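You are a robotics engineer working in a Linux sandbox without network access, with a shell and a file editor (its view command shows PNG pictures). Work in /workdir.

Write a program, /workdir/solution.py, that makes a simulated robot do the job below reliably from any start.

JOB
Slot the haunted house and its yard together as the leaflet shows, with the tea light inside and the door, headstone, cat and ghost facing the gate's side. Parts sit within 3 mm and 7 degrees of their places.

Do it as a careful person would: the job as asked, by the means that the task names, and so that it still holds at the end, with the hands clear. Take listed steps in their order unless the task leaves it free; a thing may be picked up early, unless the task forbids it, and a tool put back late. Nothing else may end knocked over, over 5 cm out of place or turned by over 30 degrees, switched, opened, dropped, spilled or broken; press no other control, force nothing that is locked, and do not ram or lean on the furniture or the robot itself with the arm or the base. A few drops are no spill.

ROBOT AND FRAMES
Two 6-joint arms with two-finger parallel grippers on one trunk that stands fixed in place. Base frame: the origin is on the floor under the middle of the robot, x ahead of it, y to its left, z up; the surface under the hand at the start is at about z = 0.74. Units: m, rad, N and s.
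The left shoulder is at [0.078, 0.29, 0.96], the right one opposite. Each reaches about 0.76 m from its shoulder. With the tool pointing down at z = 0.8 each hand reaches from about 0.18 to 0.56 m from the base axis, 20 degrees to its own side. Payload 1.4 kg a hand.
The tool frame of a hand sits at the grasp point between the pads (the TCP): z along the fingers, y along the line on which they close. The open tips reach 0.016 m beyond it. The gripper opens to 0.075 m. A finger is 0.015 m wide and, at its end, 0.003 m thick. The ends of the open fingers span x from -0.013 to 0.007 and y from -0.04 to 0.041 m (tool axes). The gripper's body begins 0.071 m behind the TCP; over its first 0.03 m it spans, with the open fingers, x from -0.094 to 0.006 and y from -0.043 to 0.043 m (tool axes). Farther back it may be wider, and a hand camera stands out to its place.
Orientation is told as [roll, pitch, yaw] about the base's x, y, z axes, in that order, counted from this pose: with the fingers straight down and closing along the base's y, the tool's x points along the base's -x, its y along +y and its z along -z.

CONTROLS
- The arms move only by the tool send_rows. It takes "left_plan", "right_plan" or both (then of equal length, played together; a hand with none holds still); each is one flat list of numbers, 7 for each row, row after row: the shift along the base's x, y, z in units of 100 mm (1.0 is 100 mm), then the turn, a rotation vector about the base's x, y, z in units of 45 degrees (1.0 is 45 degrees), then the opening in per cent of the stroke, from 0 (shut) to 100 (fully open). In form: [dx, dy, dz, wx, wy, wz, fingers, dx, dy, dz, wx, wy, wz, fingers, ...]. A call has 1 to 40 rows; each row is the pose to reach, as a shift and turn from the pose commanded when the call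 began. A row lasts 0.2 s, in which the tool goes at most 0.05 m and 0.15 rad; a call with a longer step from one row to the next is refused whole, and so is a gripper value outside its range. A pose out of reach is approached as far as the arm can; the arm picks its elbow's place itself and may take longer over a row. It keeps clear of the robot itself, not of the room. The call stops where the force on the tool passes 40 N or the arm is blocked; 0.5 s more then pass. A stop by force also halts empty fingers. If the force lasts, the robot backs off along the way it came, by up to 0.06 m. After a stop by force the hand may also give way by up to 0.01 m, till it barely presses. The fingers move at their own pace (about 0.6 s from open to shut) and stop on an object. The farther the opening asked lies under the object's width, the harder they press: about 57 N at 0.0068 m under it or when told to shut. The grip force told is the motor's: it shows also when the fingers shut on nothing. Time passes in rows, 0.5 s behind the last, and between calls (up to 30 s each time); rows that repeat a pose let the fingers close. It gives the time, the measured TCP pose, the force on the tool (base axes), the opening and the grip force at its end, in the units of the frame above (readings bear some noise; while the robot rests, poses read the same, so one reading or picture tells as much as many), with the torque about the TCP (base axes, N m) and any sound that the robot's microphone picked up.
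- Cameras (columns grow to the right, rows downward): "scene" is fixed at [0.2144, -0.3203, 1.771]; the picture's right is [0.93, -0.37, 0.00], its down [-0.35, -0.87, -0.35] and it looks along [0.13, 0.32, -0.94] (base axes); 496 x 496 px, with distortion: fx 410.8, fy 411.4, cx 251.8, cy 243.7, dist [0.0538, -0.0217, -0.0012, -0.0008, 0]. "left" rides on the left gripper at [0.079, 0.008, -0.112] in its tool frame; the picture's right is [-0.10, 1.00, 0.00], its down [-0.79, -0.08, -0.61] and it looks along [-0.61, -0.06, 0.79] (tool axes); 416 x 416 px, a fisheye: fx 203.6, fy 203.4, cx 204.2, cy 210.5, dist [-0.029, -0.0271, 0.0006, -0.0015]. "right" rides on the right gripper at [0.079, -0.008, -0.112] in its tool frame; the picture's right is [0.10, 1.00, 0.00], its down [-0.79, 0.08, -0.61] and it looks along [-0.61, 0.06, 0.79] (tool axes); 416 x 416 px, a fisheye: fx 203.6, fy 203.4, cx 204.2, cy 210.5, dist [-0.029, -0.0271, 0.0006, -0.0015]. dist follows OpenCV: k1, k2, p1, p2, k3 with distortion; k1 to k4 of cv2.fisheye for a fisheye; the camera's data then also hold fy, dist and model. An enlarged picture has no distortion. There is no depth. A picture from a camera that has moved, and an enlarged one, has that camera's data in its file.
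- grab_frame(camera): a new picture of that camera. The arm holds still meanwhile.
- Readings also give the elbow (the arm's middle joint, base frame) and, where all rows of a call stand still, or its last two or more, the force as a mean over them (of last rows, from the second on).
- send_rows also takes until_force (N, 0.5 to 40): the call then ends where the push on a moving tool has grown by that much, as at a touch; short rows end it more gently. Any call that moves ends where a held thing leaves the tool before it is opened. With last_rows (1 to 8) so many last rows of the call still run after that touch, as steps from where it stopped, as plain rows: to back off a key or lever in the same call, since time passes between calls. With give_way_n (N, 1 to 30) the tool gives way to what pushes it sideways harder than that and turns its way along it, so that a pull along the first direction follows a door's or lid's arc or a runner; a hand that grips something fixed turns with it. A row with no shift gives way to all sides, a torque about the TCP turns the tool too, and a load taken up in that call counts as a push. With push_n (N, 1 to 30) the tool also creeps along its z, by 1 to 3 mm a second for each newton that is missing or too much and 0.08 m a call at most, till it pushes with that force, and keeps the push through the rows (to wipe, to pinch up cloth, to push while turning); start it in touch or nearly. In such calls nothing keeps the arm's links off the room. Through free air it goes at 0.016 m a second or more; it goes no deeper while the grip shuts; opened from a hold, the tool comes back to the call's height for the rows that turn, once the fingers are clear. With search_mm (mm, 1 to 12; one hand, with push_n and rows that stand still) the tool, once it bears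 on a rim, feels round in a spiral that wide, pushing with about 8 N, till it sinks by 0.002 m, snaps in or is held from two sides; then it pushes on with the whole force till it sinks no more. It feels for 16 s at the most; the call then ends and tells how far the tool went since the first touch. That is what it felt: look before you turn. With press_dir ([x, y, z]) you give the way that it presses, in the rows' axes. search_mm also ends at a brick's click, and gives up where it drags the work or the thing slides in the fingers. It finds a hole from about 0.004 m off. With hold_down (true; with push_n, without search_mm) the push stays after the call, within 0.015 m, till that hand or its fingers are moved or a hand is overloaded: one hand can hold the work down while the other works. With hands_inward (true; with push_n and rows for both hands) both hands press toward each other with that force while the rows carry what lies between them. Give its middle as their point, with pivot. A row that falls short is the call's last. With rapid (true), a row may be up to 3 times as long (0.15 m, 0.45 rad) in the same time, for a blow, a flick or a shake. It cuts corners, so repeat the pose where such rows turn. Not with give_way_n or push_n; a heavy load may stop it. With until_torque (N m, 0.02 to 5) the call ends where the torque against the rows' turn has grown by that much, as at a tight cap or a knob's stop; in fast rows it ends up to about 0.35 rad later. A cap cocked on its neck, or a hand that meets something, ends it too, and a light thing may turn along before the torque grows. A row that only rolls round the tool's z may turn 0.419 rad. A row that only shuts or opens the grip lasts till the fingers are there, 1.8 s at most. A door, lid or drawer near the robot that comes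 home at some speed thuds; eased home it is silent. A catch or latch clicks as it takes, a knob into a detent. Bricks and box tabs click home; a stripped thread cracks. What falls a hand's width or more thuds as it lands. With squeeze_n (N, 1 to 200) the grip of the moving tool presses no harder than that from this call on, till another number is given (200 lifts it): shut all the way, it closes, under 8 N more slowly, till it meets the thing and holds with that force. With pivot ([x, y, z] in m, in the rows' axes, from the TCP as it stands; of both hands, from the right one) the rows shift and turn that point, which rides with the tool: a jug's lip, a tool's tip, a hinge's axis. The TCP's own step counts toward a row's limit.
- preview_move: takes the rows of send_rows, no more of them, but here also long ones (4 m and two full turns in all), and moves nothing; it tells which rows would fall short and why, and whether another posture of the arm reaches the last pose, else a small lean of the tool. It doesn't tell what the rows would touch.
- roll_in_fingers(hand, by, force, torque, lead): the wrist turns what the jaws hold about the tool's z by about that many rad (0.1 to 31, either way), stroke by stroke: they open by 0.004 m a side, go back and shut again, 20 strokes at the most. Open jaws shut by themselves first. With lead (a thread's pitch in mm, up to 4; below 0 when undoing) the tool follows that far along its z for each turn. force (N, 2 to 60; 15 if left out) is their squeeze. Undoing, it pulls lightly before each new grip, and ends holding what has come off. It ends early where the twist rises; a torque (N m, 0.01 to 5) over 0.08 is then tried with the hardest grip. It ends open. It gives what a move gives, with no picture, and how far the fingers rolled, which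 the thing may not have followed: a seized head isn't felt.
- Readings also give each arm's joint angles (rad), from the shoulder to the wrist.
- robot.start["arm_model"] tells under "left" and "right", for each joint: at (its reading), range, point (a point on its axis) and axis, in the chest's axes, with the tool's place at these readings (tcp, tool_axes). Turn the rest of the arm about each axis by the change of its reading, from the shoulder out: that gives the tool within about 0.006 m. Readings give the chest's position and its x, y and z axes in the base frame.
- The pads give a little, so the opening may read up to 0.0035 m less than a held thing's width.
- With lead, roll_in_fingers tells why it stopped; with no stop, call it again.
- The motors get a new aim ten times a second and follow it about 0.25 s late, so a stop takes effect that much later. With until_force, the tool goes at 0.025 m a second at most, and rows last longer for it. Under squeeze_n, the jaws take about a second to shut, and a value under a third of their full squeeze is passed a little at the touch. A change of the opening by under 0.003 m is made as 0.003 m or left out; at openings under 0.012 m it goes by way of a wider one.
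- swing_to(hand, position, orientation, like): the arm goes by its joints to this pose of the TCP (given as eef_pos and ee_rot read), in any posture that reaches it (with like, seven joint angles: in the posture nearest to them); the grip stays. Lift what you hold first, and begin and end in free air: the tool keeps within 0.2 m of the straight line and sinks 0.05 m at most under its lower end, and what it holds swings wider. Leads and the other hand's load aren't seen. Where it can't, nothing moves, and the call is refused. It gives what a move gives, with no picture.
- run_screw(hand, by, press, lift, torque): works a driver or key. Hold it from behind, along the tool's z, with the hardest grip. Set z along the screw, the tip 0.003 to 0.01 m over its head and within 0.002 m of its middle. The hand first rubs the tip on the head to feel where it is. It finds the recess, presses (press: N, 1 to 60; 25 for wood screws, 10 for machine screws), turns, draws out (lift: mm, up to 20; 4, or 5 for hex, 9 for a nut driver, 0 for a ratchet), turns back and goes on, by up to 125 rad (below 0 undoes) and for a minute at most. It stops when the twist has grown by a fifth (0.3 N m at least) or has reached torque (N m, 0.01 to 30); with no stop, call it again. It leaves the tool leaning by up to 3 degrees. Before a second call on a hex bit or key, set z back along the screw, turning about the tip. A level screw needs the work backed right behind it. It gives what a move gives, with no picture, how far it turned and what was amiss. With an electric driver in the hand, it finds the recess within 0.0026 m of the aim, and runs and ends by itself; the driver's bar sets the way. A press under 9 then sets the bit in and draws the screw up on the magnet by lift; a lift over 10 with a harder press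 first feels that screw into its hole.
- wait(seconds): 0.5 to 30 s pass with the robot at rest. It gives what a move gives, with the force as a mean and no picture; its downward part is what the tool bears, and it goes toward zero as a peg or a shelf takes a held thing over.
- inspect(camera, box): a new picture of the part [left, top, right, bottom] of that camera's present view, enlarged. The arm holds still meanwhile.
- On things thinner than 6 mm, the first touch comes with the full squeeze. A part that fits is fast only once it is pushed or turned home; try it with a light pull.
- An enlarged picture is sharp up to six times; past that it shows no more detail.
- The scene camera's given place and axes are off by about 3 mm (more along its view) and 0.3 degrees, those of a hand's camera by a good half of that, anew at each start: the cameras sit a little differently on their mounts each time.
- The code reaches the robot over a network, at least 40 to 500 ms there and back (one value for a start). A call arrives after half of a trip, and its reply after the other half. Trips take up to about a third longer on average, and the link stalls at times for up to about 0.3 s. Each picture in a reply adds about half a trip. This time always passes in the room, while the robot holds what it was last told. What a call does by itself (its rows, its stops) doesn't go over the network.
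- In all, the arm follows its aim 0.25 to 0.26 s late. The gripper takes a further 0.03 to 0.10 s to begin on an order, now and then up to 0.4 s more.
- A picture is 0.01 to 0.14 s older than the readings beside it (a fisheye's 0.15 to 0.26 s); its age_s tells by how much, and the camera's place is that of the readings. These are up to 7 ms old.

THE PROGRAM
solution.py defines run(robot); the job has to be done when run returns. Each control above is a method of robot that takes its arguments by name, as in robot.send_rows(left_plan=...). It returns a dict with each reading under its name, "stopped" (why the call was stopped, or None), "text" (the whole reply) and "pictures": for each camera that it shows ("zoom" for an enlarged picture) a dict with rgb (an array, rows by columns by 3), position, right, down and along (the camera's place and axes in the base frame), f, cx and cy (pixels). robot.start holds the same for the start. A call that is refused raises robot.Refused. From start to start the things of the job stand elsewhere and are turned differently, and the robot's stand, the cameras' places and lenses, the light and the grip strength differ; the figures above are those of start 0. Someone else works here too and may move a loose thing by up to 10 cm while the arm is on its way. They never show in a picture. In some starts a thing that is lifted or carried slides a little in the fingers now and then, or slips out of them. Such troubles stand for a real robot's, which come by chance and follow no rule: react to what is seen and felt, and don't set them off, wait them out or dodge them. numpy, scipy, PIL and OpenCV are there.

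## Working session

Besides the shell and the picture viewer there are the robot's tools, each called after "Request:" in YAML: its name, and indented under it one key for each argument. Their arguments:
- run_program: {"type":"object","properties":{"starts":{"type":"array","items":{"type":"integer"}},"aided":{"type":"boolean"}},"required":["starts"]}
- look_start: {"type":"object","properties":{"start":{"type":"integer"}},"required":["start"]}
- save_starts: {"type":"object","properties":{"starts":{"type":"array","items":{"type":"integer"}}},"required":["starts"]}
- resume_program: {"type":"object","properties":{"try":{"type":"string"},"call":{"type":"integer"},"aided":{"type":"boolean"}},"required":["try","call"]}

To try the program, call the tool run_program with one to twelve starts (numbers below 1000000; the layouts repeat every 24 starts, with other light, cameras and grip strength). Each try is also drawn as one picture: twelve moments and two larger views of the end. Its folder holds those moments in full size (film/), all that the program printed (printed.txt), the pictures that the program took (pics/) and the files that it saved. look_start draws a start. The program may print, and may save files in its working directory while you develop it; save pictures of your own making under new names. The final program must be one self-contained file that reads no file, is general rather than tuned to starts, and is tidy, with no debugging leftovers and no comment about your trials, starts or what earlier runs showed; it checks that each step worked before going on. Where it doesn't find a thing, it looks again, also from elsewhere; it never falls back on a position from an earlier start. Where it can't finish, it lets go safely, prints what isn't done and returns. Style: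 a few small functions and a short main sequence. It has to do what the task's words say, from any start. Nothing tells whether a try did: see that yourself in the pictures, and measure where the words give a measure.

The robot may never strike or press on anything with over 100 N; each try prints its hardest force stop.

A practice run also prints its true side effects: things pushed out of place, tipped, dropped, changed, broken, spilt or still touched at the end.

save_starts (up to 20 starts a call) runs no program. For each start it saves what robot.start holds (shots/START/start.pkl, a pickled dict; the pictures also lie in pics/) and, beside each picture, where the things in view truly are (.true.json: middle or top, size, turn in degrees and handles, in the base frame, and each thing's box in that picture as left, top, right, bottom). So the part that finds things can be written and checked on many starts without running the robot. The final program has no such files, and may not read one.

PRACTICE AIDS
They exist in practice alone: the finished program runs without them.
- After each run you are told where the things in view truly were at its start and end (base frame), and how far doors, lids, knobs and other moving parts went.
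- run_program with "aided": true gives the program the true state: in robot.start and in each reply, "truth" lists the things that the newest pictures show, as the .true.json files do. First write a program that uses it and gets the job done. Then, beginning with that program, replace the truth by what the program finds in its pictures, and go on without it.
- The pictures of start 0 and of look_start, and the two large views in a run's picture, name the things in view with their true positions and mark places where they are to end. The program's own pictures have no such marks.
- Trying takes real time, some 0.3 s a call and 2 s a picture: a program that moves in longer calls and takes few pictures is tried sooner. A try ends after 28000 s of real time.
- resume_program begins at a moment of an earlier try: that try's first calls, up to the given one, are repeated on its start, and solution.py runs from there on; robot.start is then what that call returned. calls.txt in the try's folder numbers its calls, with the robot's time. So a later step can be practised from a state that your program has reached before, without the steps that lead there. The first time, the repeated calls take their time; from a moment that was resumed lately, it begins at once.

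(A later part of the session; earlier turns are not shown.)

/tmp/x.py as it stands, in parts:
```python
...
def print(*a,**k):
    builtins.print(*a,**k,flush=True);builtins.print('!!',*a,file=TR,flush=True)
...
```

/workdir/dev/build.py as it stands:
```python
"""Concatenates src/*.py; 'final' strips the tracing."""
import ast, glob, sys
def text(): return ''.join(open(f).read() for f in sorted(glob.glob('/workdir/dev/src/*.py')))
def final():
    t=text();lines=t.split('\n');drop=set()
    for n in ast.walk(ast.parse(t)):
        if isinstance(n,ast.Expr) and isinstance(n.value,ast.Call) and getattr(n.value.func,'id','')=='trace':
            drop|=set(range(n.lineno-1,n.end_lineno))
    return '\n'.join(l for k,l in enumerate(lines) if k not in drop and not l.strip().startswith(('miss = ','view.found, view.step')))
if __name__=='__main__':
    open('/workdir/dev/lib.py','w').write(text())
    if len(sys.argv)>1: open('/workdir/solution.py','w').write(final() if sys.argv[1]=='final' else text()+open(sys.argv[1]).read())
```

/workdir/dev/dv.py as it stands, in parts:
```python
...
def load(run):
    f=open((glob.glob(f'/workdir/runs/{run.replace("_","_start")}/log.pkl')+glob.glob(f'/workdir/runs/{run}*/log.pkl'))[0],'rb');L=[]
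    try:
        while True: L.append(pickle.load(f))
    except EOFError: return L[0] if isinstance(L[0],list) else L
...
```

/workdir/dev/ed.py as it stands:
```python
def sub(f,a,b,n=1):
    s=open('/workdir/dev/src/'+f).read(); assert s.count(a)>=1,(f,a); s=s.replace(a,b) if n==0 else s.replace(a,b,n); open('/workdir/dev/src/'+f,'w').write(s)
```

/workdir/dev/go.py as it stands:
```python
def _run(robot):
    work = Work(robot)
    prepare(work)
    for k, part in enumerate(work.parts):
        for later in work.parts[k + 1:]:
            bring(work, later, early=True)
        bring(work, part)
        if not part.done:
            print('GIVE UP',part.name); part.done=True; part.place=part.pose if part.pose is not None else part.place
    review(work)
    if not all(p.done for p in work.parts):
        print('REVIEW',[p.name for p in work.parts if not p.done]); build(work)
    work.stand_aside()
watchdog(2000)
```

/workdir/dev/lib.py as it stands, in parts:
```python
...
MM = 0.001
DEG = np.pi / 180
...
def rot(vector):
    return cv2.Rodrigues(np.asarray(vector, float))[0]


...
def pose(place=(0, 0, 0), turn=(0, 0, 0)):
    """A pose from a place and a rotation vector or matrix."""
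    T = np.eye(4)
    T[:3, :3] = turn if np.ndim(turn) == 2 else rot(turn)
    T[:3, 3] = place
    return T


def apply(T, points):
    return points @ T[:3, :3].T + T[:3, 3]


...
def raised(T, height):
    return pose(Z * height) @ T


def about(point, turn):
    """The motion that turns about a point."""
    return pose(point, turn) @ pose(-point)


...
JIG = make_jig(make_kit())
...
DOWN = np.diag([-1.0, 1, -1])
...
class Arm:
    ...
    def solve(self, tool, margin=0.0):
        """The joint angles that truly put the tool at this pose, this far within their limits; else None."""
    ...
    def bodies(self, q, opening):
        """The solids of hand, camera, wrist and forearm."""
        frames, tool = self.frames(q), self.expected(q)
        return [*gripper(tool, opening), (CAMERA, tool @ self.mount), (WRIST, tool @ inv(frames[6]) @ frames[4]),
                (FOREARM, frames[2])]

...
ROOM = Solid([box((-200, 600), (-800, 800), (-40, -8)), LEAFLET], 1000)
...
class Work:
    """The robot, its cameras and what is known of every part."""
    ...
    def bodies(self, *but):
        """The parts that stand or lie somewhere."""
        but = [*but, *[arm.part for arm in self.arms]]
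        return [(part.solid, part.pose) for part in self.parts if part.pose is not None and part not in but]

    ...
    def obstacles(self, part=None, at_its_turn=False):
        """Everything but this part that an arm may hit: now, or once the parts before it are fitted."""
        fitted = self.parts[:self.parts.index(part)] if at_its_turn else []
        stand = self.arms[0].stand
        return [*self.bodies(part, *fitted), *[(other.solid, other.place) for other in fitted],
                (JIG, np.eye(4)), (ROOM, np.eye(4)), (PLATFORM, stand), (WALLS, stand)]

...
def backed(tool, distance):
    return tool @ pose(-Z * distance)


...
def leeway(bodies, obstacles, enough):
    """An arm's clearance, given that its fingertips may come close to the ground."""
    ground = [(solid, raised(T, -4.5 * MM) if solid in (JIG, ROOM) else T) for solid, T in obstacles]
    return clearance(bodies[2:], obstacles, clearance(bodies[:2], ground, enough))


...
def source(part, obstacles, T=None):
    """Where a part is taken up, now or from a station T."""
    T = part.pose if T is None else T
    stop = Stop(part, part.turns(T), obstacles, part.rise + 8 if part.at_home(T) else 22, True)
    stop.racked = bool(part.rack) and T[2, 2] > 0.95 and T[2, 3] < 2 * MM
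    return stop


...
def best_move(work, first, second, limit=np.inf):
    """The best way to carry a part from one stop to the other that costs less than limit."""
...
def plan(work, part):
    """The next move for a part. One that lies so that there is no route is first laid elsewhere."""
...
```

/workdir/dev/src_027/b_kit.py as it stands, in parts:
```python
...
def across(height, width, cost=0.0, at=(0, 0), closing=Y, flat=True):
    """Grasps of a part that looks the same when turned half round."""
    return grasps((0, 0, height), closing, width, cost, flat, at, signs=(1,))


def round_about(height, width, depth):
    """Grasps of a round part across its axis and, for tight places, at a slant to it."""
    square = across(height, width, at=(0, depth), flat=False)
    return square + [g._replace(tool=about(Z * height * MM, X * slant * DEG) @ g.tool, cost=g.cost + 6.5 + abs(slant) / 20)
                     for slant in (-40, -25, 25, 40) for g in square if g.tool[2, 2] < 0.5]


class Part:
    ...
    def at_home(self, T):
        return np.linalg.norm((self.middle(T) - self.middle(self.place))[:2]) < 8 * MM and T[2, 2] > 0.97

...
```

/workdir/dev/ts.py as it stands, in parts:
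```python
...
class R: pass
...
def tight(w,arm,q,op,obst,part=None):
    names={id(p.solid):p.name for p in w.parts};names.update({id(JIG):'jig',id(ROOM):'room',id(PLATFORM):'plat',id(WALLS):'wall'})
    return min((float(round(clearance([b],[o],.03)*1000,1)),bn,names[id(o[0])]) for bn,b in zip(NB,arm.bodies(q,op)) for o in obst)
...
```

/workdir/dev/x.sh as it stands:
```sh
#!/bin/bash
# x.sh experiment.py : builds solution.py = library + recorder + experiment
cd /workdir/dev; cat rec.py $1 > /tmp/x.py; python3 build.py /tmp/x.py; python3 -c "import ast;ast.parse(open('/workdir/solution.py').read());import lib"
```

```bash
cd /workdir/dev; ./x.sh go.py >/dev/null 2>&1; cat > t.py <<'E'
from ts import *
import time
s=pickle.load(open('s20.pkl','rb'));r=R();r.start=pickle.load(open('/workdir/shots/0/start.pkl','rb'));w=Work(r);P={p.name:p for p in w.parts}
for a in w.arms: a.stand=s['stand']
for n,T in s['poses'].items(): P[n].pose=T
p=P['orange pumpkin'];T=p.pose
st=source(p,w.obstacles(p));c=apply(T,Z*19*MM);ax=T[:3,2];print(c,ax)
ob=[(so, raised(U, -4.5 * MM) if so in (JIG, ROOM) else U) for so,U in st.obstacles]
res=[]
arm=w.arms[1];print(arm.name)
for hd in (-30,-15,0,15):
    for lean in range(10,56,5):
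      for dep in (9,12,15):
        R_=rot(Z*hd*DEG)@rot(Y*lean*DEG)@DOWN
        tool=pose(c,R_)@pose(-Z*dep*MM)
        out=[]
        for t,op in ((tool,.051),(tool,.029),(raised(tool,.022),.029),(raised(tool,.01),.029),(backed(tool,.05),.051),(backed(tool,.03),.051)):
            q=arm.solve(t,.03)
            out.append(None if q is None else (round(leeway(arm.bodies(q,op),st.obstacles,.02)*1000,1),)+tight(w,arm,q,op,ob)[1:])
        if out[0] and out[0][0]>-1: print(hd,lean,dep,out)
E
timeout 100 python3 -u t.py
```

```text
[-0.149 -0.042  0.007] [-0.916  0.075  0.395]
right
-30 30 9 [(np.float64(1.2), 'cam', 'plat'), (np.float64(1.2), 'cam', 'plat'), (np.float64(17.2), 'cam', 'plat'), (np.float64(5.2), 'cam', 'plat'), (20.0, 'cam', 'cat'), (20.0, 'f1', 'jig')]
-30 30 12 [(np.float64(2.5), 'cam', 'plat'), (np.float64(2.5), 'cam', 'plat'), (np.float64(19.8), 'cam', 'plat'), (np.float64(7.8), 'cam', 'plat'), (20.0, 'cam', 'cat'), (20.0, 'f1', 'jig')]
-30 30 15 [(np.float64(3.8), 'cam', 'plat'), (np.float64(3.8), 'cam', 'plat'), (20.0, 'cam', 'plat'), (np.float64(10.4), 'cam', 'plat'), (20.0, 'cam', 'cat'), (20.0, 'f1', 'jig')]
-30 35 15 [(np.float64(-0.6), 'f1', 'jig'), (np.float64(-0.6), 'f1', 'jig'), (20.0, 'f1', 'jig'), (np.float64(9.4), 'f1', 'jig'), (20.0, 'cam', 'cat'), (20.0, 'f1', 'jig')]
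-15 30 9 [(np.float64(3.8), 'cam', 'plat'), (np.float64(3.8), 'cam', 'plat'), (np.float64(17.2), 'cam', 'plat'), (np.float64(5.2), 'cam', 'plat'), (20.0, 'cam', 'cat'), (20.0, 'cam', 'plat')]
-15 30 12 [(np.float64(5.3), 'cam', 'plat'), (np.float64(5.3), 'cam', 'plat'), (np.float64(19.8), 'cam', 'plat'), (np.float64(7.8), 'cam', 'plat'), (20.0, 'cam', 'cat'), (20.0, 'f1', 'jig')]
-15 30 15 [(np.float64(6.7), 'cam', 'plat'), (np.float64(6.7), 'cam', 'plat'), (20.0, 'cam', 'plat'), (np.float64(10.4), 'cam', 'plat'), (20.0, 'cam', 'cat'), (20.0, 'f1', 'jig')]
-15 35 15 [(np.float64(-0.6), 'f1', 'jig'), (np.float64(-0.6), 'f1', 'jig'), (20.0, 'f1', 'jig'), (np.float64(9.4), 'f1', 'jig'), (20.0, 'cam', 'cat'), (20.0, 'f1', 'jig')]
0 30 9 [(np.float64(4.3), 'f1', 'jig'), (np.float64(4.3), 'f1', 'jig'), (np.float64(17.2), 'cam', 'plat'), (np.float64(7.6), 'cam', 'plat'), (20.0, 'cam', 'cat'), (20.0, 'cam', 'plat')]
0 30 12 [(np.float64(6.9), 'f1', 'jig'), (np.float64(6.9), 'f1', 'jig'), (np.float64(19.8), 'cam', 'plat'), (np.float64(9.1), 'cam', 'plat'), (20.0, 'cam', 'cat'), (20.0, 'cam', 'plat')]
0 30 15 [(np.float64(9.5), 'f1', 'jig'), (np.float64(9.5), 'f1', 'jig'), (20.0, 'cam', 'plat'), (np.float64(11.2), 'cam', 'plat'), (20.0, 'cam', 'cat'), (20.0, 'cam', 'plat')]
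0 35 15 [(np.float64(-0.6), 'f1', 'jig'), (np.float64(-0.6), 'f1', 'jig'), (20.0, 'f1', 'jig'), (np.float64(9.4), 'f1', 'jig'), (20.0, 'cam', 'cat'), (20.0, 'f1', 'jig')]
15 25 15 [(np.float64(-0.7), 'cam', 'plat'), (np.float64(-0.7), 'cam', 'plat'), (20.0, 'cam', 'plat'), (np.float64(8.4), 'cam', 'plat'), (20.0, 'cam', 'cat'), (20.0, 'cam', 'plat')]
15 30 9 [(np.float64(4.3), 'f1', 'jig'), (np.float64(4.3), 'f1', 'jig'), (np.float64(17.2), 'cam', 'plat'), (np.float64(7.3), 'cam', 'plat'), (20.0, 'cam', 'cat'), (20.0, 'f2', 'jig')]
15 30 12 [(np.float64(6.9), 'f1', 'jig'), (np.float64(6.9), 'f1', 'jig'), (np.float64(19.8), 'cam', 'plat'), (np.float64(9.0), 'cam', 'plat'), (20.0, 'cam', 'cat'), (20.0, 'f2', 'jig')]
15 30 15 [(np.float64(8.7), 'f2', 'jig'), (np.float64(8.9), 'cam', 'plat'), (20.0, 'cam', 'plat'), (np.float64(11.6), 'cam', 'plat'), (20.0, 'cam', 'cat'), (20.0, 'f2', 'jig')]
15 35 15 [(np.float64(-0.6), 'f1', 'jig'), (np.float64(-0.6), 'f1', 'jig'), (20.0, 'f1', 'jig'), (np.float64(9.4), 'f1', 'jig'), (20.0, 'cam', 'cat'), (20.0, 'f2', 'jig')]
```

```bash
cd /workdir/dev; python3 - <<'E'
from ed import sub
sub('b_kit.py','''    """Grasps of a round part across its axis and, for tight places, at a slant to it."""
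    square = across(height, width, at=(0, depth), flat=False)
    return square + [g._replace(tool=about(Z * height * MM, X * slant * DEG) @ g.tool, cost=g.cost + 6.5 + abs(slant) / 20)
                     for slant in (-40, -25, 25, 40) for g in square if g.tool[2, 2] < 0.5]
''','''    """Grasps of a round part across its axis and, for tight places, in finer steps and at a slant to it."""
    square = across(height, width, at=(0, depth), flat=False)
    turns = [(Y * step, 4) for step in (2.5, 5, 7.5)] + [(X * slant, 6.5 + abs(slant) / 20) for slant in (-40, -25, 25, 40)]
    return square + [g._replace(tool=about(Z * height * MM, turn * DEG) @ g.tool, cost=g.cost + cost)
                     for turn, cost in turns for g in square if g.tool[2, 2] < 0.5]
''')
E
./x.sh go.py >/dev/null 2>&1; cat > t.py <<'E'
from ts import *
import time
s=pickle.load(open('s20.pkl','rb'));r=R();r.start=pickle.load(open('/workdir/shots/0/start.pkl','rb'));w=Work(r);P={p.name:p for p in w.parts}
for a in w.arms: a.stand=s['stand']
for n,T in s['poses'].items(): P[n].pose=T
p=P['orange pumpkin'];T=p.pose
print({n:(None if q.pose is None else np.round(q.pose[:3,3]*1000)) for n,q in P.items()})
def show(m): 
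    return None if not m.arm else (round(m.cost,1),m.arm.name,np.round((m.start@m.grasp.tool)[:3,2],2),np.round(m.goal[:3,3]*1000),np.round(m.goal[:3,2],2))
t=time.time();here=source(p,w.obstacles(p));m=best_move(w,here,here);print(show(m),time.time()-t)
for k in range(3):
    t=time.time();m=plan(w,p);print(show(m),time.time()-t)
    if not m.arm or p.at_home(m.goal): break
    p.pose=m.goal
E
timeout 280 python3 -u t.py
```

```text
{'tea light': array([  30., -286.,   -0.]), 'stone gable': array([175., 130.,   0.]), 'door wall': array([175., 268.,   0.]), 'right window wall': array([ 52., 268.,   0.]), 'left window wall': array([110., 268.,   0.]), 'roof': array([ 140., -255.,   -1.]), 'tower': array([ 247., -242.,   10.]), 'spire': array([  39., -181.,    0.]), 'trunk': array([160.,  20.,   0.]), 'tree top': array([160., -65.,   0.]), 'ghost': array([ 90., 178.,   0.]), 'cat': array([ 30., 178.,   0.]), 'cross': array([-30., 178.,   0.]), 'headstone': array([-90., 178.,   0.]), 'orange pumpkin': array([-132.,  -44.,   -1.]), 'yellow pumpkin': None, 'gate': array([-105.,  268.,    0.]), 'right fence': array([-58., 268.,   0.]), 'left fence': array([-10., 268.,   0.])}
(np.float64(13.7), 'right', array([-0.47,  0.05, -0.88]), array([-132.,  -44.,   -1.]), array([-0.92,  0.08,  0.4 ])) 2.9888224601745605
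(np.float64(14.5), 'right', array([-0.47,  0.05, -0.88]), array([ -80., -219.,    7.]), array([-0.  , -0.92,  0.39])) 50.14081358909607
(np.float64(3.6), 'right', array([-0.  ,  0.29, -0.96]), array([-36., -28.,   5.]), array([0., 0., 1.])) 2.507082462310791
```

```bash
cd /workdir/dev; python3 build.py final; rm -rf src_028; cp -r src src_028; cd /workdir; grep -c trace solution.py; wc -l solution.py; timeout 60 python3 -c "import solution; print('ok')"; python3 -m pyflakes solution.py 2>&1 | head
```

```text
1
1865 solution.py
ok
python3.13: No module named pyflakes
```

```bash
cd /workdir; grep -n trace solution.py; sed -n 1,30p solution.py
```

```text
34:    sin, cos = np.linalg.norm(axis), (np.trace(R) - 1) / 2
"""Builds the haunted house of the leaflet.

Every part has a small solid model. The cameras are located against the board's and the plate's edges, the parts
against their own, so the soft arms are steered by what is seen and not by what their motors read.
Poses are 4 x 4 matrices in metres; the models' measures are millimetres.
"""
import collections
import itertools

import cv2
import numpy as np
from scipy.linalg import block_diag
from scipy.spatial import ConvexHull
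from scipy.spatial.transform import Rotation

MM = 0.001
DEG = np.pi / 180
X, Y, Z = np.eye(3)
inv = np.linalg.inv


class Trouble(Exception):
    """A step did not work."""


# ---------------------------------------------------------------- poses

def rot(vector):
    return cv2.Rodrigues(np.asarray(vector, float))[0]
```

Request:
run_program:
  starts: [68,55,48,49,50,51,52,53,54,56,57,58]

```text
start 68: the program ran to its end; ended at 1776 s after 600 calls; force stops 0; side effects: none; picture: runs/028_start68/film.png
truly, at the start (base frame, m): door wall middle [0.518, 0.153, 0.802], turned -90.0 degrees; stone gable wall middle [0.518, 0.015, 0.802], turned -90.0 degrees; window wall middle [0.45, 0.153, 0.777], turned -90.0 degrees; window wall middle [0.392, 0.153, 0.777], turned -90.0 degrees; gabled roof middle [0.48, -0.37, 0.784], turned -90.0 degrees; square tower middle [0.641, -0.371, 0.758], turned -104.0 degrees; tower spire middle [0.379, -0.296, 0.779], turned 169.0 degrees; battery tea light middle [0.37, -0.4, 0.767], turned -90.0 degrees; tree trunk middle [0.502, -0.095, 0.798], turned -90.0 degrees; tree top middle [0.5, -0.18, 0.8], turned -90.0 degrees; picket fence middle [0.33, 0.153, 0.768], turned -90.0 degrees; picket fence middle [0.282, 0.153, 0.768], turned -90.0 degrees; yard gate middle [0.235, 0.153, 0.775], turned -90.0 degrees; round headstone middle [0.25, 0.063, 0.77], turned -90.0 degrees; grave cross middle [0.31, 0.063, 0.773], turned -90.0 degrees; little ghost middle [0.43, 0.063, 0.773], turned -90.0 degrees
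truly, at the end (base frame, m): door wall middle [0.348, -0.105, 0.807], turned -90.0 degrees; stone gable wall middle [0.408, -0.105, 0.807], turned -90.0 degrees; window wall middle [0.378, -0.067, 0.79], turned 0.0 degrees; window wall middle [0.378, -0.143, 0.79], turned 180.0 degrees; gabled roof middle [0.377, -0.105, 0.844], turned -90.0 degrees; square tower middle [0.384, -0.198, 0.808], turned -90.0 degrees; tower spire middle [0.384, -0.199, 0.888], turned -180.0 degrees; battery tea light middle [0.378, -0.104, 0.771], turned 1.0 degrees; tree trunk middle [0.382, -0.015, 0.802], turned -90.0 degrees; tree top middle [0.382, -0.015, 0.813], turned -180.0 degrees; picket fence middle [0.262, -0.033, 0.772], turned -90.0 degrees; picket fence middle [0.261, -0.177, 0.772], turned -90.0 degrees; yard gate middle [0.261, -0.105, 0.779], turned -90.0 degrees; round headstone middle [0.308, -0.013, 0.775], turned -90.0 degrees; grave cross middle [0.301, -0.057, 0.778], turned -90.0 degrees; little ghost middle [0.31, -0.22, 0.777], turned -90.0 degrees
All parts are in place.

start 55: the program ran to its end; ended at 1555 s after 559 calls; force stops 0; side effects: none; picture: runs/028_start55/film.png
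truly, at the start (base frame, m): door wall middle [0.518, 0.253, 0.802], turned -90.0 degrees; stone gable wall middle [0.518, 0.115, 0.802], turned -90.0 degrees; window wall middle [0.45, 0.253, 0.777], turned -90.0 degrees; window wall middle [0.392, 0.253, 0.777], turned -90.0 degrees; gabled roof middle [0.48, -0.27, 0.784], turned -90.0 degrees; square tower middle [0.413, -0.431, 0.758], turned 101.0 degrees; tower spire middle [0.388, -0.195, 0.779], turned -19.0 degrees; battery tea light middle [0.37, -0.3, 0.767], turned -90.0 degrees; tree trunk middle [0.502, 0.005, 0.798], turned -90.0 degrees; tree top middle [0.5, -0.08, 0.8], turned -90.0 degrees; picket fence middle [0.33, 0.253, 0.768], turned -90.0 degrees; picket fence middle [0.282, 0.253, 0.768], turned -90.0 degrees; yard gate middle [0.235, 0.253, 0.775], turned -90.0 degrees; round headstone middle [0.25, 0.163, 0.77], turned -90.0 degrees; grave cross middle [0.31, 0.163, 0.773], turned -90.0 degrees; little ghost middle [0.43, 0.163, 0.773], turned -90.0 degrees
truly, at the end (base frame, m): door wall middle [0.347, -0.005, 0.807], turned -90.0 degrees; stone gable wall middle [0.407, -0.005, 0.807], turned -90.0 degrees; window wall middle [0.378, 0.033, 0.79], turned 0.0 degrees; window wall middle [0.378, -0.042, 0.79], turned 0.0 degrees; gabled roof middle [0.377, -0.005, 0.844], turned -90.0 degrees; square tower middle [0.384, -0.099, 0.808], turned -179.0 degrees; tower spire middle [0.384, -0.099, 0.888], turned 1.0 degrees; battery tea light middle [0.377, -0.005, 0.771], turned -29.0 degrees; tree trunk middle [0.381, 0.085, 0.802], turned -90.0 degrees; tree top middle [0.382, 0.085, 0.813], turned -180.0 degrees; picket fence middle [0.261, 0.067, 0.772], turned -90.0 degrees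; picket fence middle [0.261, -0.077, 0.772], turned -90.0 degrees; yard gate middle [0.261, -0.005, 0.779], turned -90.0 degrees; round headstone middle [0.307, 0.087, 0.775], turned -90.0 degrees; grave cross middle [0.301, 0.043, 0.778], turned -90.0 degrees; little ghost middle [0.31, -0.121, 0.777], turned -90.0 degrees
All parts are in place.

start 48: the program ran to its end; ended at 1375 s after 519 calls; force stops 0; side effects: none; picture: runs/028_start48/film.png
truly, at the start (base frame, m): door wall middle [0.518, 0.203, 0.802], turned -90.0 degrees; stone gable wall middle [0.518, 0.065, 0.802], turned -90.0 degrees; window wall middle [0.45, 0.203, 0.777], turned -90.0 degrees; window wall middle [0.392, 0.203, 0.777], turned -90.0 degrees; gabled roof middle [0.501, -0.323, 0.784], turned 77.0 degrees; square tower middle [0.532, -0.208, 0.804], turned -108.0 degrees; tower spire middle [0.37, -0.27, 0.779], turned -90.0 degrees; battery tea light middle [0.37, -0.35, 0.767], turned -90.0 degrees; tree trunk middle [0.502, -0.045, 0.798], turned -90.0 degrees; tree top middle [0.5, -0.13, 0.8], turned -90.0 degrees; picket fence middle [0.33, 0.203, 0.768], turned -90.0 degrees; picket fence middle [0.282, 0.203, 0.768], turned -90.0 degrees; yard gate middle [0.235, 0.203, 0.775], turned -90.0 degrees; round headstone middle [0.25, 0.113, 0.77], turned -90.0 degrees; grave cross middle [0.31, 0.113, 0.773], turned -90.0 degrees; little ghost middle [0.43, 0.113, 0.773], turned -90.0 degrees
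truly, at the end (base frame, m): door wall middle [0.348, -0.054, 0.807], turned -90.0 degrees; stone gable wall middle [0.408, -0.054, 0.807], turned -90.0 degrees; window wall middle [0.378, -0.017, 0.79], turned 0.0 degrees; window wall middle [0.378, -0.092, 0.79], turned 0.0 degrees; gabled roof middle [0.378, -0.054, 0.844], turned 90.0 degrees; square tower middle [0.385, -0.149, 0.808], turned -90.0 degrees; tower spire middle [0.385, -0.149, 0.888], turned -90.0 degrees; battery tea light middle [0.377, -0.054, 0.771], turned -30.0 degrees; tree trunk middle [0.381, 0.035, 0.802], turned -90.0 degrees; tree top middle [0.381, 0.035, 0.813], turned 180.0 degrees; picket fence middle [0.262, 0.017, 0.772], turned -90.0 degrees; picket fence middle [0.261, -0.127, 0.772], turned -90.0 degrees; yard gate middle [0.262, -0.055, 0.779], turned -90.0 degrees; round headstone middle [0.307, 0.037, 0.775], turned -90.0 degrees; grave cross middle [0.302, -0.007, 0.778], turned -90.0 degrees; little ghost middle [0.31, -0.171, 0.777], turned -90.0 degrees
All parts are in place.

start 49: the program ran to its end; ended at 1529 s after 536 calls; force stops 0; side effects: none; picture: runs/028_start49/film.png
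truly, at the start (base frame, m): door wall middle [0.518, 0.153, 0.802], turned -90.0 degrees; stone gable wall middle [0.518, 0.015, 0.802], turned -90.0 degrees; window wall middle [0.45, 0.153, 0.777], turned -90.0 degrees; window wall middle [0.392, 0.153, 0.777], turned -90.0 degrees; gabled roof middle [0.496, -0.383, 0.784], turned -36.0 degrees; square tower middle [0.27, -0.289, 0.804], turned -151.0 degrees; tower spire middle [0.37, -0.32, 0.779], turned -90.0 degrees; battery tea light middle [0.375, -0.384, 0.767], turned -14.0 degrees; tree trunk middle [0.503, -0.095, 0.798], turned -90.0 degrees; tree top middle [0.5, -0.18, 0.8], turned -90.0 degrees; picket fence middle [0.33, 0.153, 0.768], turned -90.0 degrees; picket fence middle [0.282, 0.153, 0.768], turned -90.0 degrees; yard gate middle [0.235, 0.153, 0.775], turned -90.0 degrees; round headstone middle [0.25, 0.063, 0.77], turned -90.0 degrees; grave cross middle [0.31, 0.063, 0.773], turned -90.0 degrees; little ghost middle [0.43, 0.063, 0.773], turned -90.0 degrees
truly, at the end (base frame, m): door wall middle [0.348, -0.104, 0.807], turned -90.0 degrees; stone gable wall middle [0.408, -0.104, 0.807], turned -90.0 degrees; window wall middle [0.378, -0.066, 0.79], turned 0.0 degrees; window wall middle [0.378, -0.143, 0.79], turned 180.0 degrees; gabled roof middle [0.379, -0.104, 0.844], turned -90.0 degrees; square tower middle [0.385, -0.199, 0.808], turned -180.0 degrees; tower spire middle [0.385, -0.199, 0.888], turned -90.0 degrees; battery tea light middle [0.377, -0.105, 0.771], turned 76.0 degrees; tree trunk middle [0.381, -0.015, 0.802], turned -90.0 degrees; tree top middle [0.381, -0.015, 0.813], turned 180.0 degrees; picket fence middle [0.261, -0.033, 0.772], turned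 -90.0 degrees; picket fence middle [0.261, -0.177, 0.772], turned -90.0 degrees; yard gate middle [0.262, -0.105, 0.779], turned -90.0 degrees; round headstone middle [0.307, -0.013, 0.775], turned -90.0 degrees; grave cross middle [0.302, -0.057, 0.778], turned -90.0 degrees; little ghost middle [0.31, -0.221, 0.777], turned -90.0 degrees
All parts are in place.

start 50: the program ran to its end; ended at 2312 s after 924 calls; force stops 1, the hardest at 40 N; side effects: none; picture: runs/028_start50/film.png
truly, at the start (base frame, m): door wall middle [0.668, 0.303, 0.802], turned -90.0 degrees; stone gable wall middle [0.668, 0.165, 0.802], turned -90.0 degrees; window wall middle [0.6, 0.303, 0.777], turned -90.0 degrees; window wall middle [0.542, 0.303, 0.777], turned -90.0 degrees; gabled roof middle [0.558, -0.339, 0.78], turned -88.0 degrees; square tower middle [0.724, -0.062, 0.796], turned 117.0 degrees; tower spire middle [0.543, -0.191, 0.779], turned -95.0 degrees; battery tea light middle [0.52, -0.25, 0.767], turned -90.0 degrees; tree trunk middle [0.652, 0.055, 0.798], turned -90.0 degrees; tree top middle [0.65, -0.03, 0.8], turned -90.0 degrees; picket fence middle [0.48, 0.303, 0.768], turned -90.0 degrees; picket fence middle [0.432, 0.303, 0.768], turned -90.0 degrees; yard gate middle [0.385, 0.303, 0.775], turned -90.0 degrees; round headstone middle [0.4, 0.213, 0.77], turned -90.0 degrees; grave cross middle [0.46, 0.213, 0.773], turned -90.0 degrees; little ghost middle [0.58, 0.213, 0.773], turned -90.0 degrees
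truly, at the end (base frame, m): door wall middle [0.492, 0.047, 0.807], turned -89.0 degrees; stone gable wall middle [0.552, 0.047, 0.807], turned -89.0 degrees; window wall middle [0.522, 0.085, 0.79], turned -179.0 degrees; window wall middle [0.522, 0.009, 0.79], turned 1.0 degrees; gabled roof middle [0.523, 0.047, 0.844], turned -89.0 degrees; square tower middle [0.53, -0.047, 0.808], turned 91.0 degrees; tower spire middle [0.53, -0.047, 0.888], turned -90.0 degrees; battery tea light middle [0.522, 0.047, 0.771], turned -120.0 degrees; tree trunk middle [0.525, 0.137, 0.802], turned -90.0 degrees; tree top middle [0.524, 0.137, 0.813], turned -180.0 degrees; picket fence middle [0.405, 0.117, 0.772], turned -89.0 degrees; picket fence middle [0.406, -0.027, 0.772], turned -89.0 degrees; yard gate middle [0.406, 0.045, 0.779], turned -89.0 degrees; round headstone middle [0.451, 0.138, 0.775], turned -89.0 degrees; grave cross middle [0.445, 0.094, 0.778], turned -90.0 degrees; little ghost middle [0.455, -0.07, 0.777], turned -90.0 degrees
door wall: the door wall can't be taken so
cat: the cat is not where it was
cat: the cat is not where it was
The right arm was stopped: stopped in row 7 (right hand): the force on the tool passed its limit at 40 N (the readings are from after the stop); the commanded pose is now the measured one
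orange pumpkin: the hand was stopped
All parts are in place.

start 51: the program ran to its end; ended at 1722 s after 563 calls; force stops 0; side effects: none; picture: runs/028_start51/film.png
truly, at the start (base frame, m): door wall middle [0.618, 0.203, 0.802], turned -90.0 degrees; stone gable wall middle [0.618, 0.065, 0.802], turned -90.0 degrees; window wall middle [0.55, 0.203, 0.777], turned -90.0 degrees; window wall middle [0.492, 0.203, 0.777], turned -90.0 degrees; gabled roof middle [0.648, -0.309, 0.784], turned 81.0 degrees; square tower middle [0.697, 0.027, 0.796], turned 50.0 degrees; tower spire middle [0.47, -0.27, 0.779], turned -90.0 degrees; battery tea light middle [0.491, -0.33, 0.767], turned 136.0 degrees; tree trunk middle [0.603, -0.045, 0.798], turned -90.0 degrees; tree top middle [0.6, -0.13, 0.8], turned -90.0 degrees; picket fence middle [0.43, 0.203, 0.768], turned -90.0 degrees; picket fence middle [0.382, 0.203, 0.768], turned -90.0 degrees; yard gate middle [0.335, 0.203, 0.775], turned -90.0 degrees; round headstone middle [0.35, 0.113, 0.77], turned -90.0 degrees; grave cross middle [0.41, 0.113, 0.773], turned -90.0 degrees; little ghost middle [0.53, 0.113, 0.773], turned -90.0 degrees
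truly, at the end (base frame, m): door wall middle [0.447, -0.054, 0.807], turned -90.0 degrees; stone gable wall middle [0.507, -0.054, 0.807], turned -90.0 degrees; window wall middle [0.477, -0.016, 0.79], turned 0.0 degrees; window wall middle [0.477, -0.092, 0.79], turned 0.0 degrees; gabled roof middle [0.478, -0.054, 0.844], turned 90.0 degrees; square tower middle [0.485, -0.148, 0.808], turned 90.0 degrees; tower spire middle [0.485, -0.148, 0.888], turned -90.0 degrees; battery tea light middle [0.477, -0.054, 0.771], turned 136.0 degrees; tree trunk middle [0.481, 0.036, 0.802], turned -90.0 degrees; tree top middle [0.481, 0.035, 0.813], turned 180.0 degrees; picket fence middle [0.41, 0.202, 0.755], turned -90.0 degrees; picket fence middle [0.361, -0.126, 0.772], turned -90.0 degrees; yard gate middle [0.361, -0.054, 0.779], turned -90.0 degrees; round headstone middle [0.407, 0.038, 0.775], turned -90.0 degrees; grave cross middle [0.401, -0.006, 0.778], turned -90.0 degrees; little ghost middle [0.409, -0.17, 0.777], turned -90.0 degrees
The left arm was stopped: stopped in row 7 (left hand): the held thing left the tool; the commanded pose is now the measured one
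left fence: the arm was stopped on its way
left fence: it is no longer held
Not in place: left fence

start 52: the program ran to its end; ended at 1842 s after 626 calls; force stops 0; side effects: none; picture: runs/028_start52/film.png
truly, at the start (base frame, m): door wall middle [0.568, 0.303, 0.802], turned -90.0 degrees; stone gable wall middle [0.568, 0.165, 0.802], turned -90.0 degrees; window wall middle [0.5, 0.303, 0.777], turned -90.0 degrees; window wall middle [0.442, 0.303, 0.777], turned -90.0 degrees; gabled roof middle [0.53, -0.22, 0.784], turned -90.0 degrees; square tower middle [0.365, -0.399, 0.758], turned 107.0 degrees; tower spire middle [0.433, -0.184, 0.779], turned 6.0 degrees; battery tea light middle [0.42, -0.25, 0.767], turned -90.0 degrees; tree trunk middle [0.552, 0.055, 0.798], turned -90.0 degrees; tree top middle [0.55, -0.03, 0.8], turned -90.0 degrees; picket fence middle [0.38, 0.303, 0.768], turned -90.0 degrees; picket fence middle [0.332, 0.303, 0.768], turned -90.0 degrees; yard gate middle [0.285, 0.303, 0.775], turned -90.0 degrees; round headstone middle [0.3, 0.213, 0.77], turned -90.0 degrees; grave cross middle [0.36, 0.213, 0.773], turned -90.0 degrees; little ghost middle [0.48, 0.213, 0.773], turned -90.0 degrees
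truly, at the end (base frame, m): door wall middle [0.397, 0.046, 0.807], turned -90.0 degrees; stone gable wall middle [0.457, 0.046, 0.807], turned -90.0 degrees; window wall middle [0.427, 0.084, 0.79], turned 0.0 degrees; window wall middle [0.428, 0.008, 0.79], turned 0.0 degrees; gabled roof middle [0.427, 0.046, 0.844], turned -90.0 degrees; square tower middle [0.434, -0.048, 0.808], turned -180.0 degrees; tower spire middle [0.434, -0.048, 0.888], turned 0.0 degrees; battery tea light middle [0.427, 0.046, 0.771], turned 121.0 degrees; tree trunk middle [0.431, 0.135, 0.802], turned -90.0 degrees; tree top middle [0.432, 0.135, 0.813], turned -180.0 degrees; picket fence middle [0.311, 0.117, 0.772], turned -90.0 degrees; picket fence middle [0.311, -0.026, 0.772], turned -90.0 degrees; yard gate middle [0.311, 0.046, 0.779], turned -90.0 degrees; round headstone middle [0.357, 0.137, 0.775], turned -90.0 degrees; grave cross middle [0.351, 0.094, 0.778], turned -90.0 degrees; little ghost middle [0.359, -0.07, 0.777], turned -90.0 degrees
All parts are in place.

start 53: the program ran to its end; ended at 1603 s after 600 calls; force stops 0; side effects: none; picture: runs/028_start53/film.png
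truly, at the start (base frame, m): door wall middle [0.618, 0.253, 0.802], turned -90.0 degrees; stone gable wall middle [0.618, 0.115, 0.802], turned -90.0 degrees; window wall middle [0.55, 0.253, 0.777], turned -90.0 degrees; window wall middle [0.492, 0.253, 0.777], turned -90.0 degrees; gabled roof middle [0.646, -0.252, 0.784], turned -101.0 degrees; square tower middle [0.715, 0.02, 0.758], turned 13.0 degrees; tower spire middle [0.486, -0.226, 0.779], turned -54.0 degrees; battery tea light middle [0.47, -0.3, 0.767], turned -90.0 degrees; tree trunk middle [0.603, 0.005, 0.798], turned -90.0 degrees; tree top middle [0.6, -0.08, 0.8], turned -90.0 degrees; picket fence middle [0.43, 0.253, 0.768], turned -90.0 degrees; picket fence middle [0.382, 0.253, 0.768], turned -90.0 degrees; yard gate middle [0.335, 0.253, 0.775], turned -90.0 degrees; round headstone middle [0.35, 0.163, 0.77], turned -90.0 degrees; grave cross middle [0.41, 0.163, 0.773], turned -90.0 degrees; little ghost middle [0.53, 0.163, 0.773], turned -90.0 degrees
truly, at the end (base frame, m): door wall middle [0.447, -0.004, 0.807], turned -90.0 degrees; stone gable wall middle [0.507, -0.005, 0.807], turned -90.0 degrees; window wall middle [0.477, 0.034, 0.79], turned 0.0 degrees; window wall middle [0.477, -0.042, 0.79], turned 0.0 degrees; gabled roof middle [0.476, -0.004, 0.844], turned -90.0 degrees; square tower middle [0.484, -0.098, 0.808], turned 90.0 degrees; tower spire middle [0.484, -0.099, 0.888], turned -90.0 degrees; battery tea light middle [0.477, -0.004, 0.771], turned 121.0 degrees; tree trunk middle [0.481, 0.086, 0.802], turned -90.0 degrees; tree top middle [0.481, 0.086, 0.813], turned -3.0 degrees; picket fence middle [0.361, 0.067, 0.772], turned -90.0 degrees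; picket fence middle [0.361, -0.077, 0.772], turned -90.0 degrees; yard gate middle [0.361, -0.004, 0.779], turned -90.0 degrees; round headstone middle [0.407, 0.088, 0.775], turned -90.0 degrees; grave cross middle [0.401, 0.044, 0.778], turned -90.0 degrees; little ghost middle [0.409, -0.121, 0.777], turned -90.0 degrees
All parts are in place.

start 54: the program ran to its end; ended at 1430 s after 533 calls; force stops 0; side effects: none; picture: runs/028_start54/film.png
truly, at the start (base frame, m): door wall middle [0.518, 0.253, 0.802], turned -90.0 degrees; stone gable wall middle [0.518, 0.115, 0.802], turned -90.0 degrees; window wall middle [0.45, 0.253, 0.777], turned -90.0 degrees; window wall middle [0.392, 0.253, 0.777], turned -90.0 degrees; gabled roof middle [0.23, -0.305, 0.78], turned -178.0 degrees; square tower middle [0.338, -0.393, 0.796], turned -12.0 degrees; tower spire middle [0.393, -0.227, 0.779], turned 178.0 degrees; battery tea light middle [0.37, -0.3, 0.767], turned -90.0 degrees; tree trunk middle [0.503, 0.005, 0.798], turned -90.0 degrees; tree top middle [0.5, -0.08, 0.8], turned -90.0 degrees; picket fence middle [0.33, 0.253, 0.768], turned -90.0 degrees; picket fence middle [0.282, 0.253, 0.768], turned -90.0 degrees; yard gate middle [0.235, 0.253, 0.775], turned -90.0 degrees; round headstone middle [0.25, 0.163, 0.77], turned -90.0 degrees; grave cross middle [0.31, 0.163, 0.773], turned -90.0 degrees; little ghost middle [0.43, 0.163, 0.773], turned -90.0 degrees
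truly, at the end (base frame, m): door wall middle [0.348, -0.005, 0.807], turned -90.0 degrees; stone gable wall middle [0.407, -0.005, 0.807], turned -90.0 degrees; window wall middle [0.378, 0.033, 0.79], turned 0.0 degrees; window wall middle [0.378, -0.042, 0.79], turned 0.0 degrees; gabled roof middle [0.378, -0.005, 0.844], turned -90.0 degrees; square tower middle [0.384, -0.099, 0.808], turned 0.0 degrees; tower spire middle [0.384, -0.099, 0.888], turned -180.0 degrees; battery tea light middle [0.377, -0.005, 0.771], turned -60.0 degrees; tree trunk middle [0.381, 0.085, 0.802], turned -90.0 degrees; tree top middle [0.381, 0.085, 0.813], turned -180.0 degrees; picket fence middle [0.261, 0.067, 0.772], turned -90.0 degrees; picket fence middle [0.261, -0.077, 0.772], turned -90.0 degrees; yard gate middle [0.261, -0.004, 0.779], turned -90.0 degrees; round headstone middle [0.307, 0.087, 0.775], turned -90.0 degrees; grave cross middle [0.301, 0.043, 0.778], turned -90.0 degrees; little ghost middle [0.31, -0.121, 0.777], turned -90.0 degrees
roof: the roof is not where it was
All parts are in place.

start 56: the program ran to its end; ended at 1740 s after 536 calls; force stops 0; side effects: none; picture: runs/028_start56/film.png
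truly, at the start (base frame, m): door wall middle [0.568, 0.253, 0.802], turned -90.0 degrees; stone gable wall middle [0.568, 0.115, 0.802], turned -90.0 degrees; window wall middle [0.5, 0.253, 0.777], turned -90.0 degrees; window wall middle [0.442, 0.253, 0.777], turned -90.0 degrees; gabled roof middle [0.53, -0.27, 0.784], turned -90.0 degrees; square tower middle [0.611, -0.237, 0.796], turned -89.0 degrees; tower spire middle [0.451, -0.184, 0.779], turned 180.0 degrees; battery tea light middle [0.42, -0.3, 0.767], turned -90.0 degrees; tree trunk middle [0.552, 0.005, 0.798], turned -90.0 degrees; tree top middle [0.55, -0.08, 0.8], turned -90.0 degrees; picket fence middle [0.38, 0.253, 0.768], turned -90.0 degrees; picket fence middle [0.332, 0.253, 0.768], turned -90.0 degrees; yard gate middle [0.285, 0.253, 0.775], turned -90.0 degrees; round headstone middle [0.3, 0.163, 0.77], turned -90.0 degrees; grave cross middle [0.36, 0.163, 0.773], turned -90.0 degrees; little ghost middle [0.48, 0.163, 0.773], turned -90.0 degrees
truly, at the end (base frame, m): door wall middle [0.397, -0.004, 0.807], turned -90.0 degrees; stone gable wall middle [0.457, -0.004, 0.807], turned -90.0 degrees; window wall middle [0.427, 0.034, 0.79], turned 0.0 degrees; window wall middle [0.427, -0.042, 0.79], turned 0.0 degrees; gabled roof middle [0.428, -0.004, 0.844], turned -90.0 degrees; square tower middle [0.434, -0.098, 0.808], turned -90.0 degrees; tower spire middle [0.434, -0.098, 0.888], turned -179.0 degrees; battery tea light middle [0.427, -0.005, 0.771], turned 61.0 degrees; tree trunk middle [0.431, 0.085, 0.802], turned -90.0 degrees; tree top middle [0.432, 0.085, 0.813], turned -180.0 degrees; picket fence middle [0.311, 0.067, 0.772], turned -90.0 degrees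; picket fence middle [0.311, -0.077, 0.772], turned -90.0 degrees; yard gate middle [0.311, -0.004, 0.779], turned -90.0 degrees; round headstone middle [0.357, 0.088, 0.775], turned -90.0 degrees; grave cross middle [0.351, 0.043, 0.778], turned -90.0 degrees; little ghost middle [0.359, -0.12, 0.777], turned -90.0 degrees
All parts are in place.

start 57: the program ran to its end; ended at 1477 s after 521 calls; force stops 0; side effects: none; picture: runs/028_start57/film.png
truly, at the start (base frame, m): door wall middle [0.568, 0.253, 0.802], turned -90.0 degrees; stone gable wall middle [0.568, 0.115, 0.802], turned -90.0 degrees; window wall middle [0.5, 0.253, 0.777], turned -90.0 degrees; window wall middle [0.442, 0.253, 0.777], turned -90.0 degrees; gabled roof middle [0.629, -0.208, 0.78], turned 83.0 degrees; square tower middle [0.521, -0.371, 0.796], turned 23.0 degrees; tower spire middle [0.401, -0.193, 0.779], turned 104.0 degrees; battery tea light middle [0.42, -0.3, 0.767], turned -90.0 degrees; tree trunk middle [0.553, 0.005, 0.798], turned -90.0 degrees; tree top middle [0.55, -0.08, 0.8], turned -90.0 degrees; picket fence middle [0.38, 0.253, 0.768], turned -90.0 degrees; picket fence middle [0.332, 0.253, 0.768], turned -90.0 degrees; yard gate middle [0.285, 0.253, 0.775], turned -90.0 degrees; round headstone middle [0.3, 0.163, 0.77], turned -90.0 degrees; grave cross middle [0.36, 0.163, 0.773], turned -90.0 degrees; little ghost middle [0.48, 0.163, 0.773], turned -90.0 degrees
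truly, at the end (base frame, m): door wall middle [0.398, -0.004, 0.807], turned -90.0 degrees; stone gable wall middle [0.457, -0.005, 0.807], turned -90.0 degrees; window wall middle [0.427, 0.033, 0.79], turned -1.0 degrees; window wall middle [0.427, -0.042, 0.79], turned 0.0 degrees; gabled roof middle [0.426, -0.005, 0.844], turned 89.0 degrees; square tower middle [0.434, -0.099, 0.808], turned 0.0 degrees; tower spire middle [0.435, -0.099, 0.888], turned -180.0 degrees; battery tea light middle [0.427, -0.005, 0.771], turned 1.0 degrees; tree trunk middle [0.431, 0.085, 0.802], turned -90.0 degrees; tree top middle [0.432, 0.085, 0.813], turned -180.0 degrees; picket fence middle [0.312, 0.067, 0.772], turned -90.0 degrees; picket fence middle [0.311, -0.077, 0.772], turned -90.0 degrees; yard gate middle [0.311, -0.005, 0.779], turned -90.0 degrees; round headstone middle [0.357, 0.087, 0.775], turned -90.0 degrees; grave cross middle [0.351, 0.043, 0.778], turned -90.0 degrees; little ghost middle [0.36, -0.121, 0.777], turned -90.0 degrees
All parts are in place.

start 58: the program ran to its end; ended at 1543 s after 523 calls; force stops 0; side effects: none; picture: runs/028_start58/film.png
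truly, at the start (base frame, m): door wall middle [0.568, 0.253, 0.802], turned -90.0 degrees; stone gable wall middle [0.568, 0.115, 0.802], turned -90.0 degrees; window wall middle [0.5, 0.253, 0.777], turned -90.0 degrees; window wall middle [0.442, 0.253, 0.777], turned -90.0 degrees; gabled roof middle [0.621, -0.271, 0.78], turned 121.0 degrees; square tower middle [0.653, -0.098, 0.796], turned -30.0 degrees; tower spire middle [0.408, -0.198, 0.779], turned -166.0 degrees; battery tea light middle [0.459, -0.293, 0.767], turned -18.0 degrees; tree trunk middle [0.552, 0.005, 0.798], turned -90.0 degrees; tree top middle [0.55, -0.08, 0.8], turned -90.0 degrees; picket fence middle [0.38, 0.253, 0.768], turned -90.0 degrees; picket fence middle [0.332, 0.253, 0.768], turned -90.0 degrees; yard gate middle [0.285, 0.253, 0.775], turned -90.0 degrees; round headstone middle [0.3, 0.163, 0.77], turned -90.0 degrees; grave cross middle [0.36, 0.163, 0.773], turned -90.0 degrees; little ghost middle [0.48, 0.163, 0.773], turned -90.0 degrees
truly, at the end (base frame, m): door wall middle [0.397, -0.004, 0.807], turned -90.0 degrees; stone gable wall middle [0.457, -0.004, 0.807], turned -90.0 degrees; window wall middle [0.427, 0.034, 0.79], turned 0.0 degrees; window wall middle [0.428, -0.042, 0.79], turned 0.0 degrees; gabled roof middle [0.428, -0.004, 0.844], turned 90.0 degrees; square tower middle [0.434, -0.098, 0.808], turned -90.0 degrees; tower spire middle [0.434, -0.098, 0.888], turned -180.0 degrees; battery tea light middle [0.427, -0.005, 0.771], turned -78.0 degrees; tree trunk middle [0.432, 0.085, 0.802], turned -90.0 degrees; tree top middle [0.432, 0.085, 0.813], turned -179.0 degrees; picket fence middle [0.311, 0.068, 0.772], turned -90.0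 degrees; picket fence middle [0.311, -0.077, 0.772], turned -90.0 degrees; yard gate middle [0.311, -0.004, 0.779], turned -90.0 degrees; round headstone middle [0.357, 0.088, 0.775], turned -90.0 degrees; grave cross middle [0.351, 0.044, 0.778], turned -90.0 degrees; little ghost middle [0.36, -0.12, 0.777], turned -90.0 degrees
All parts are in place.
```

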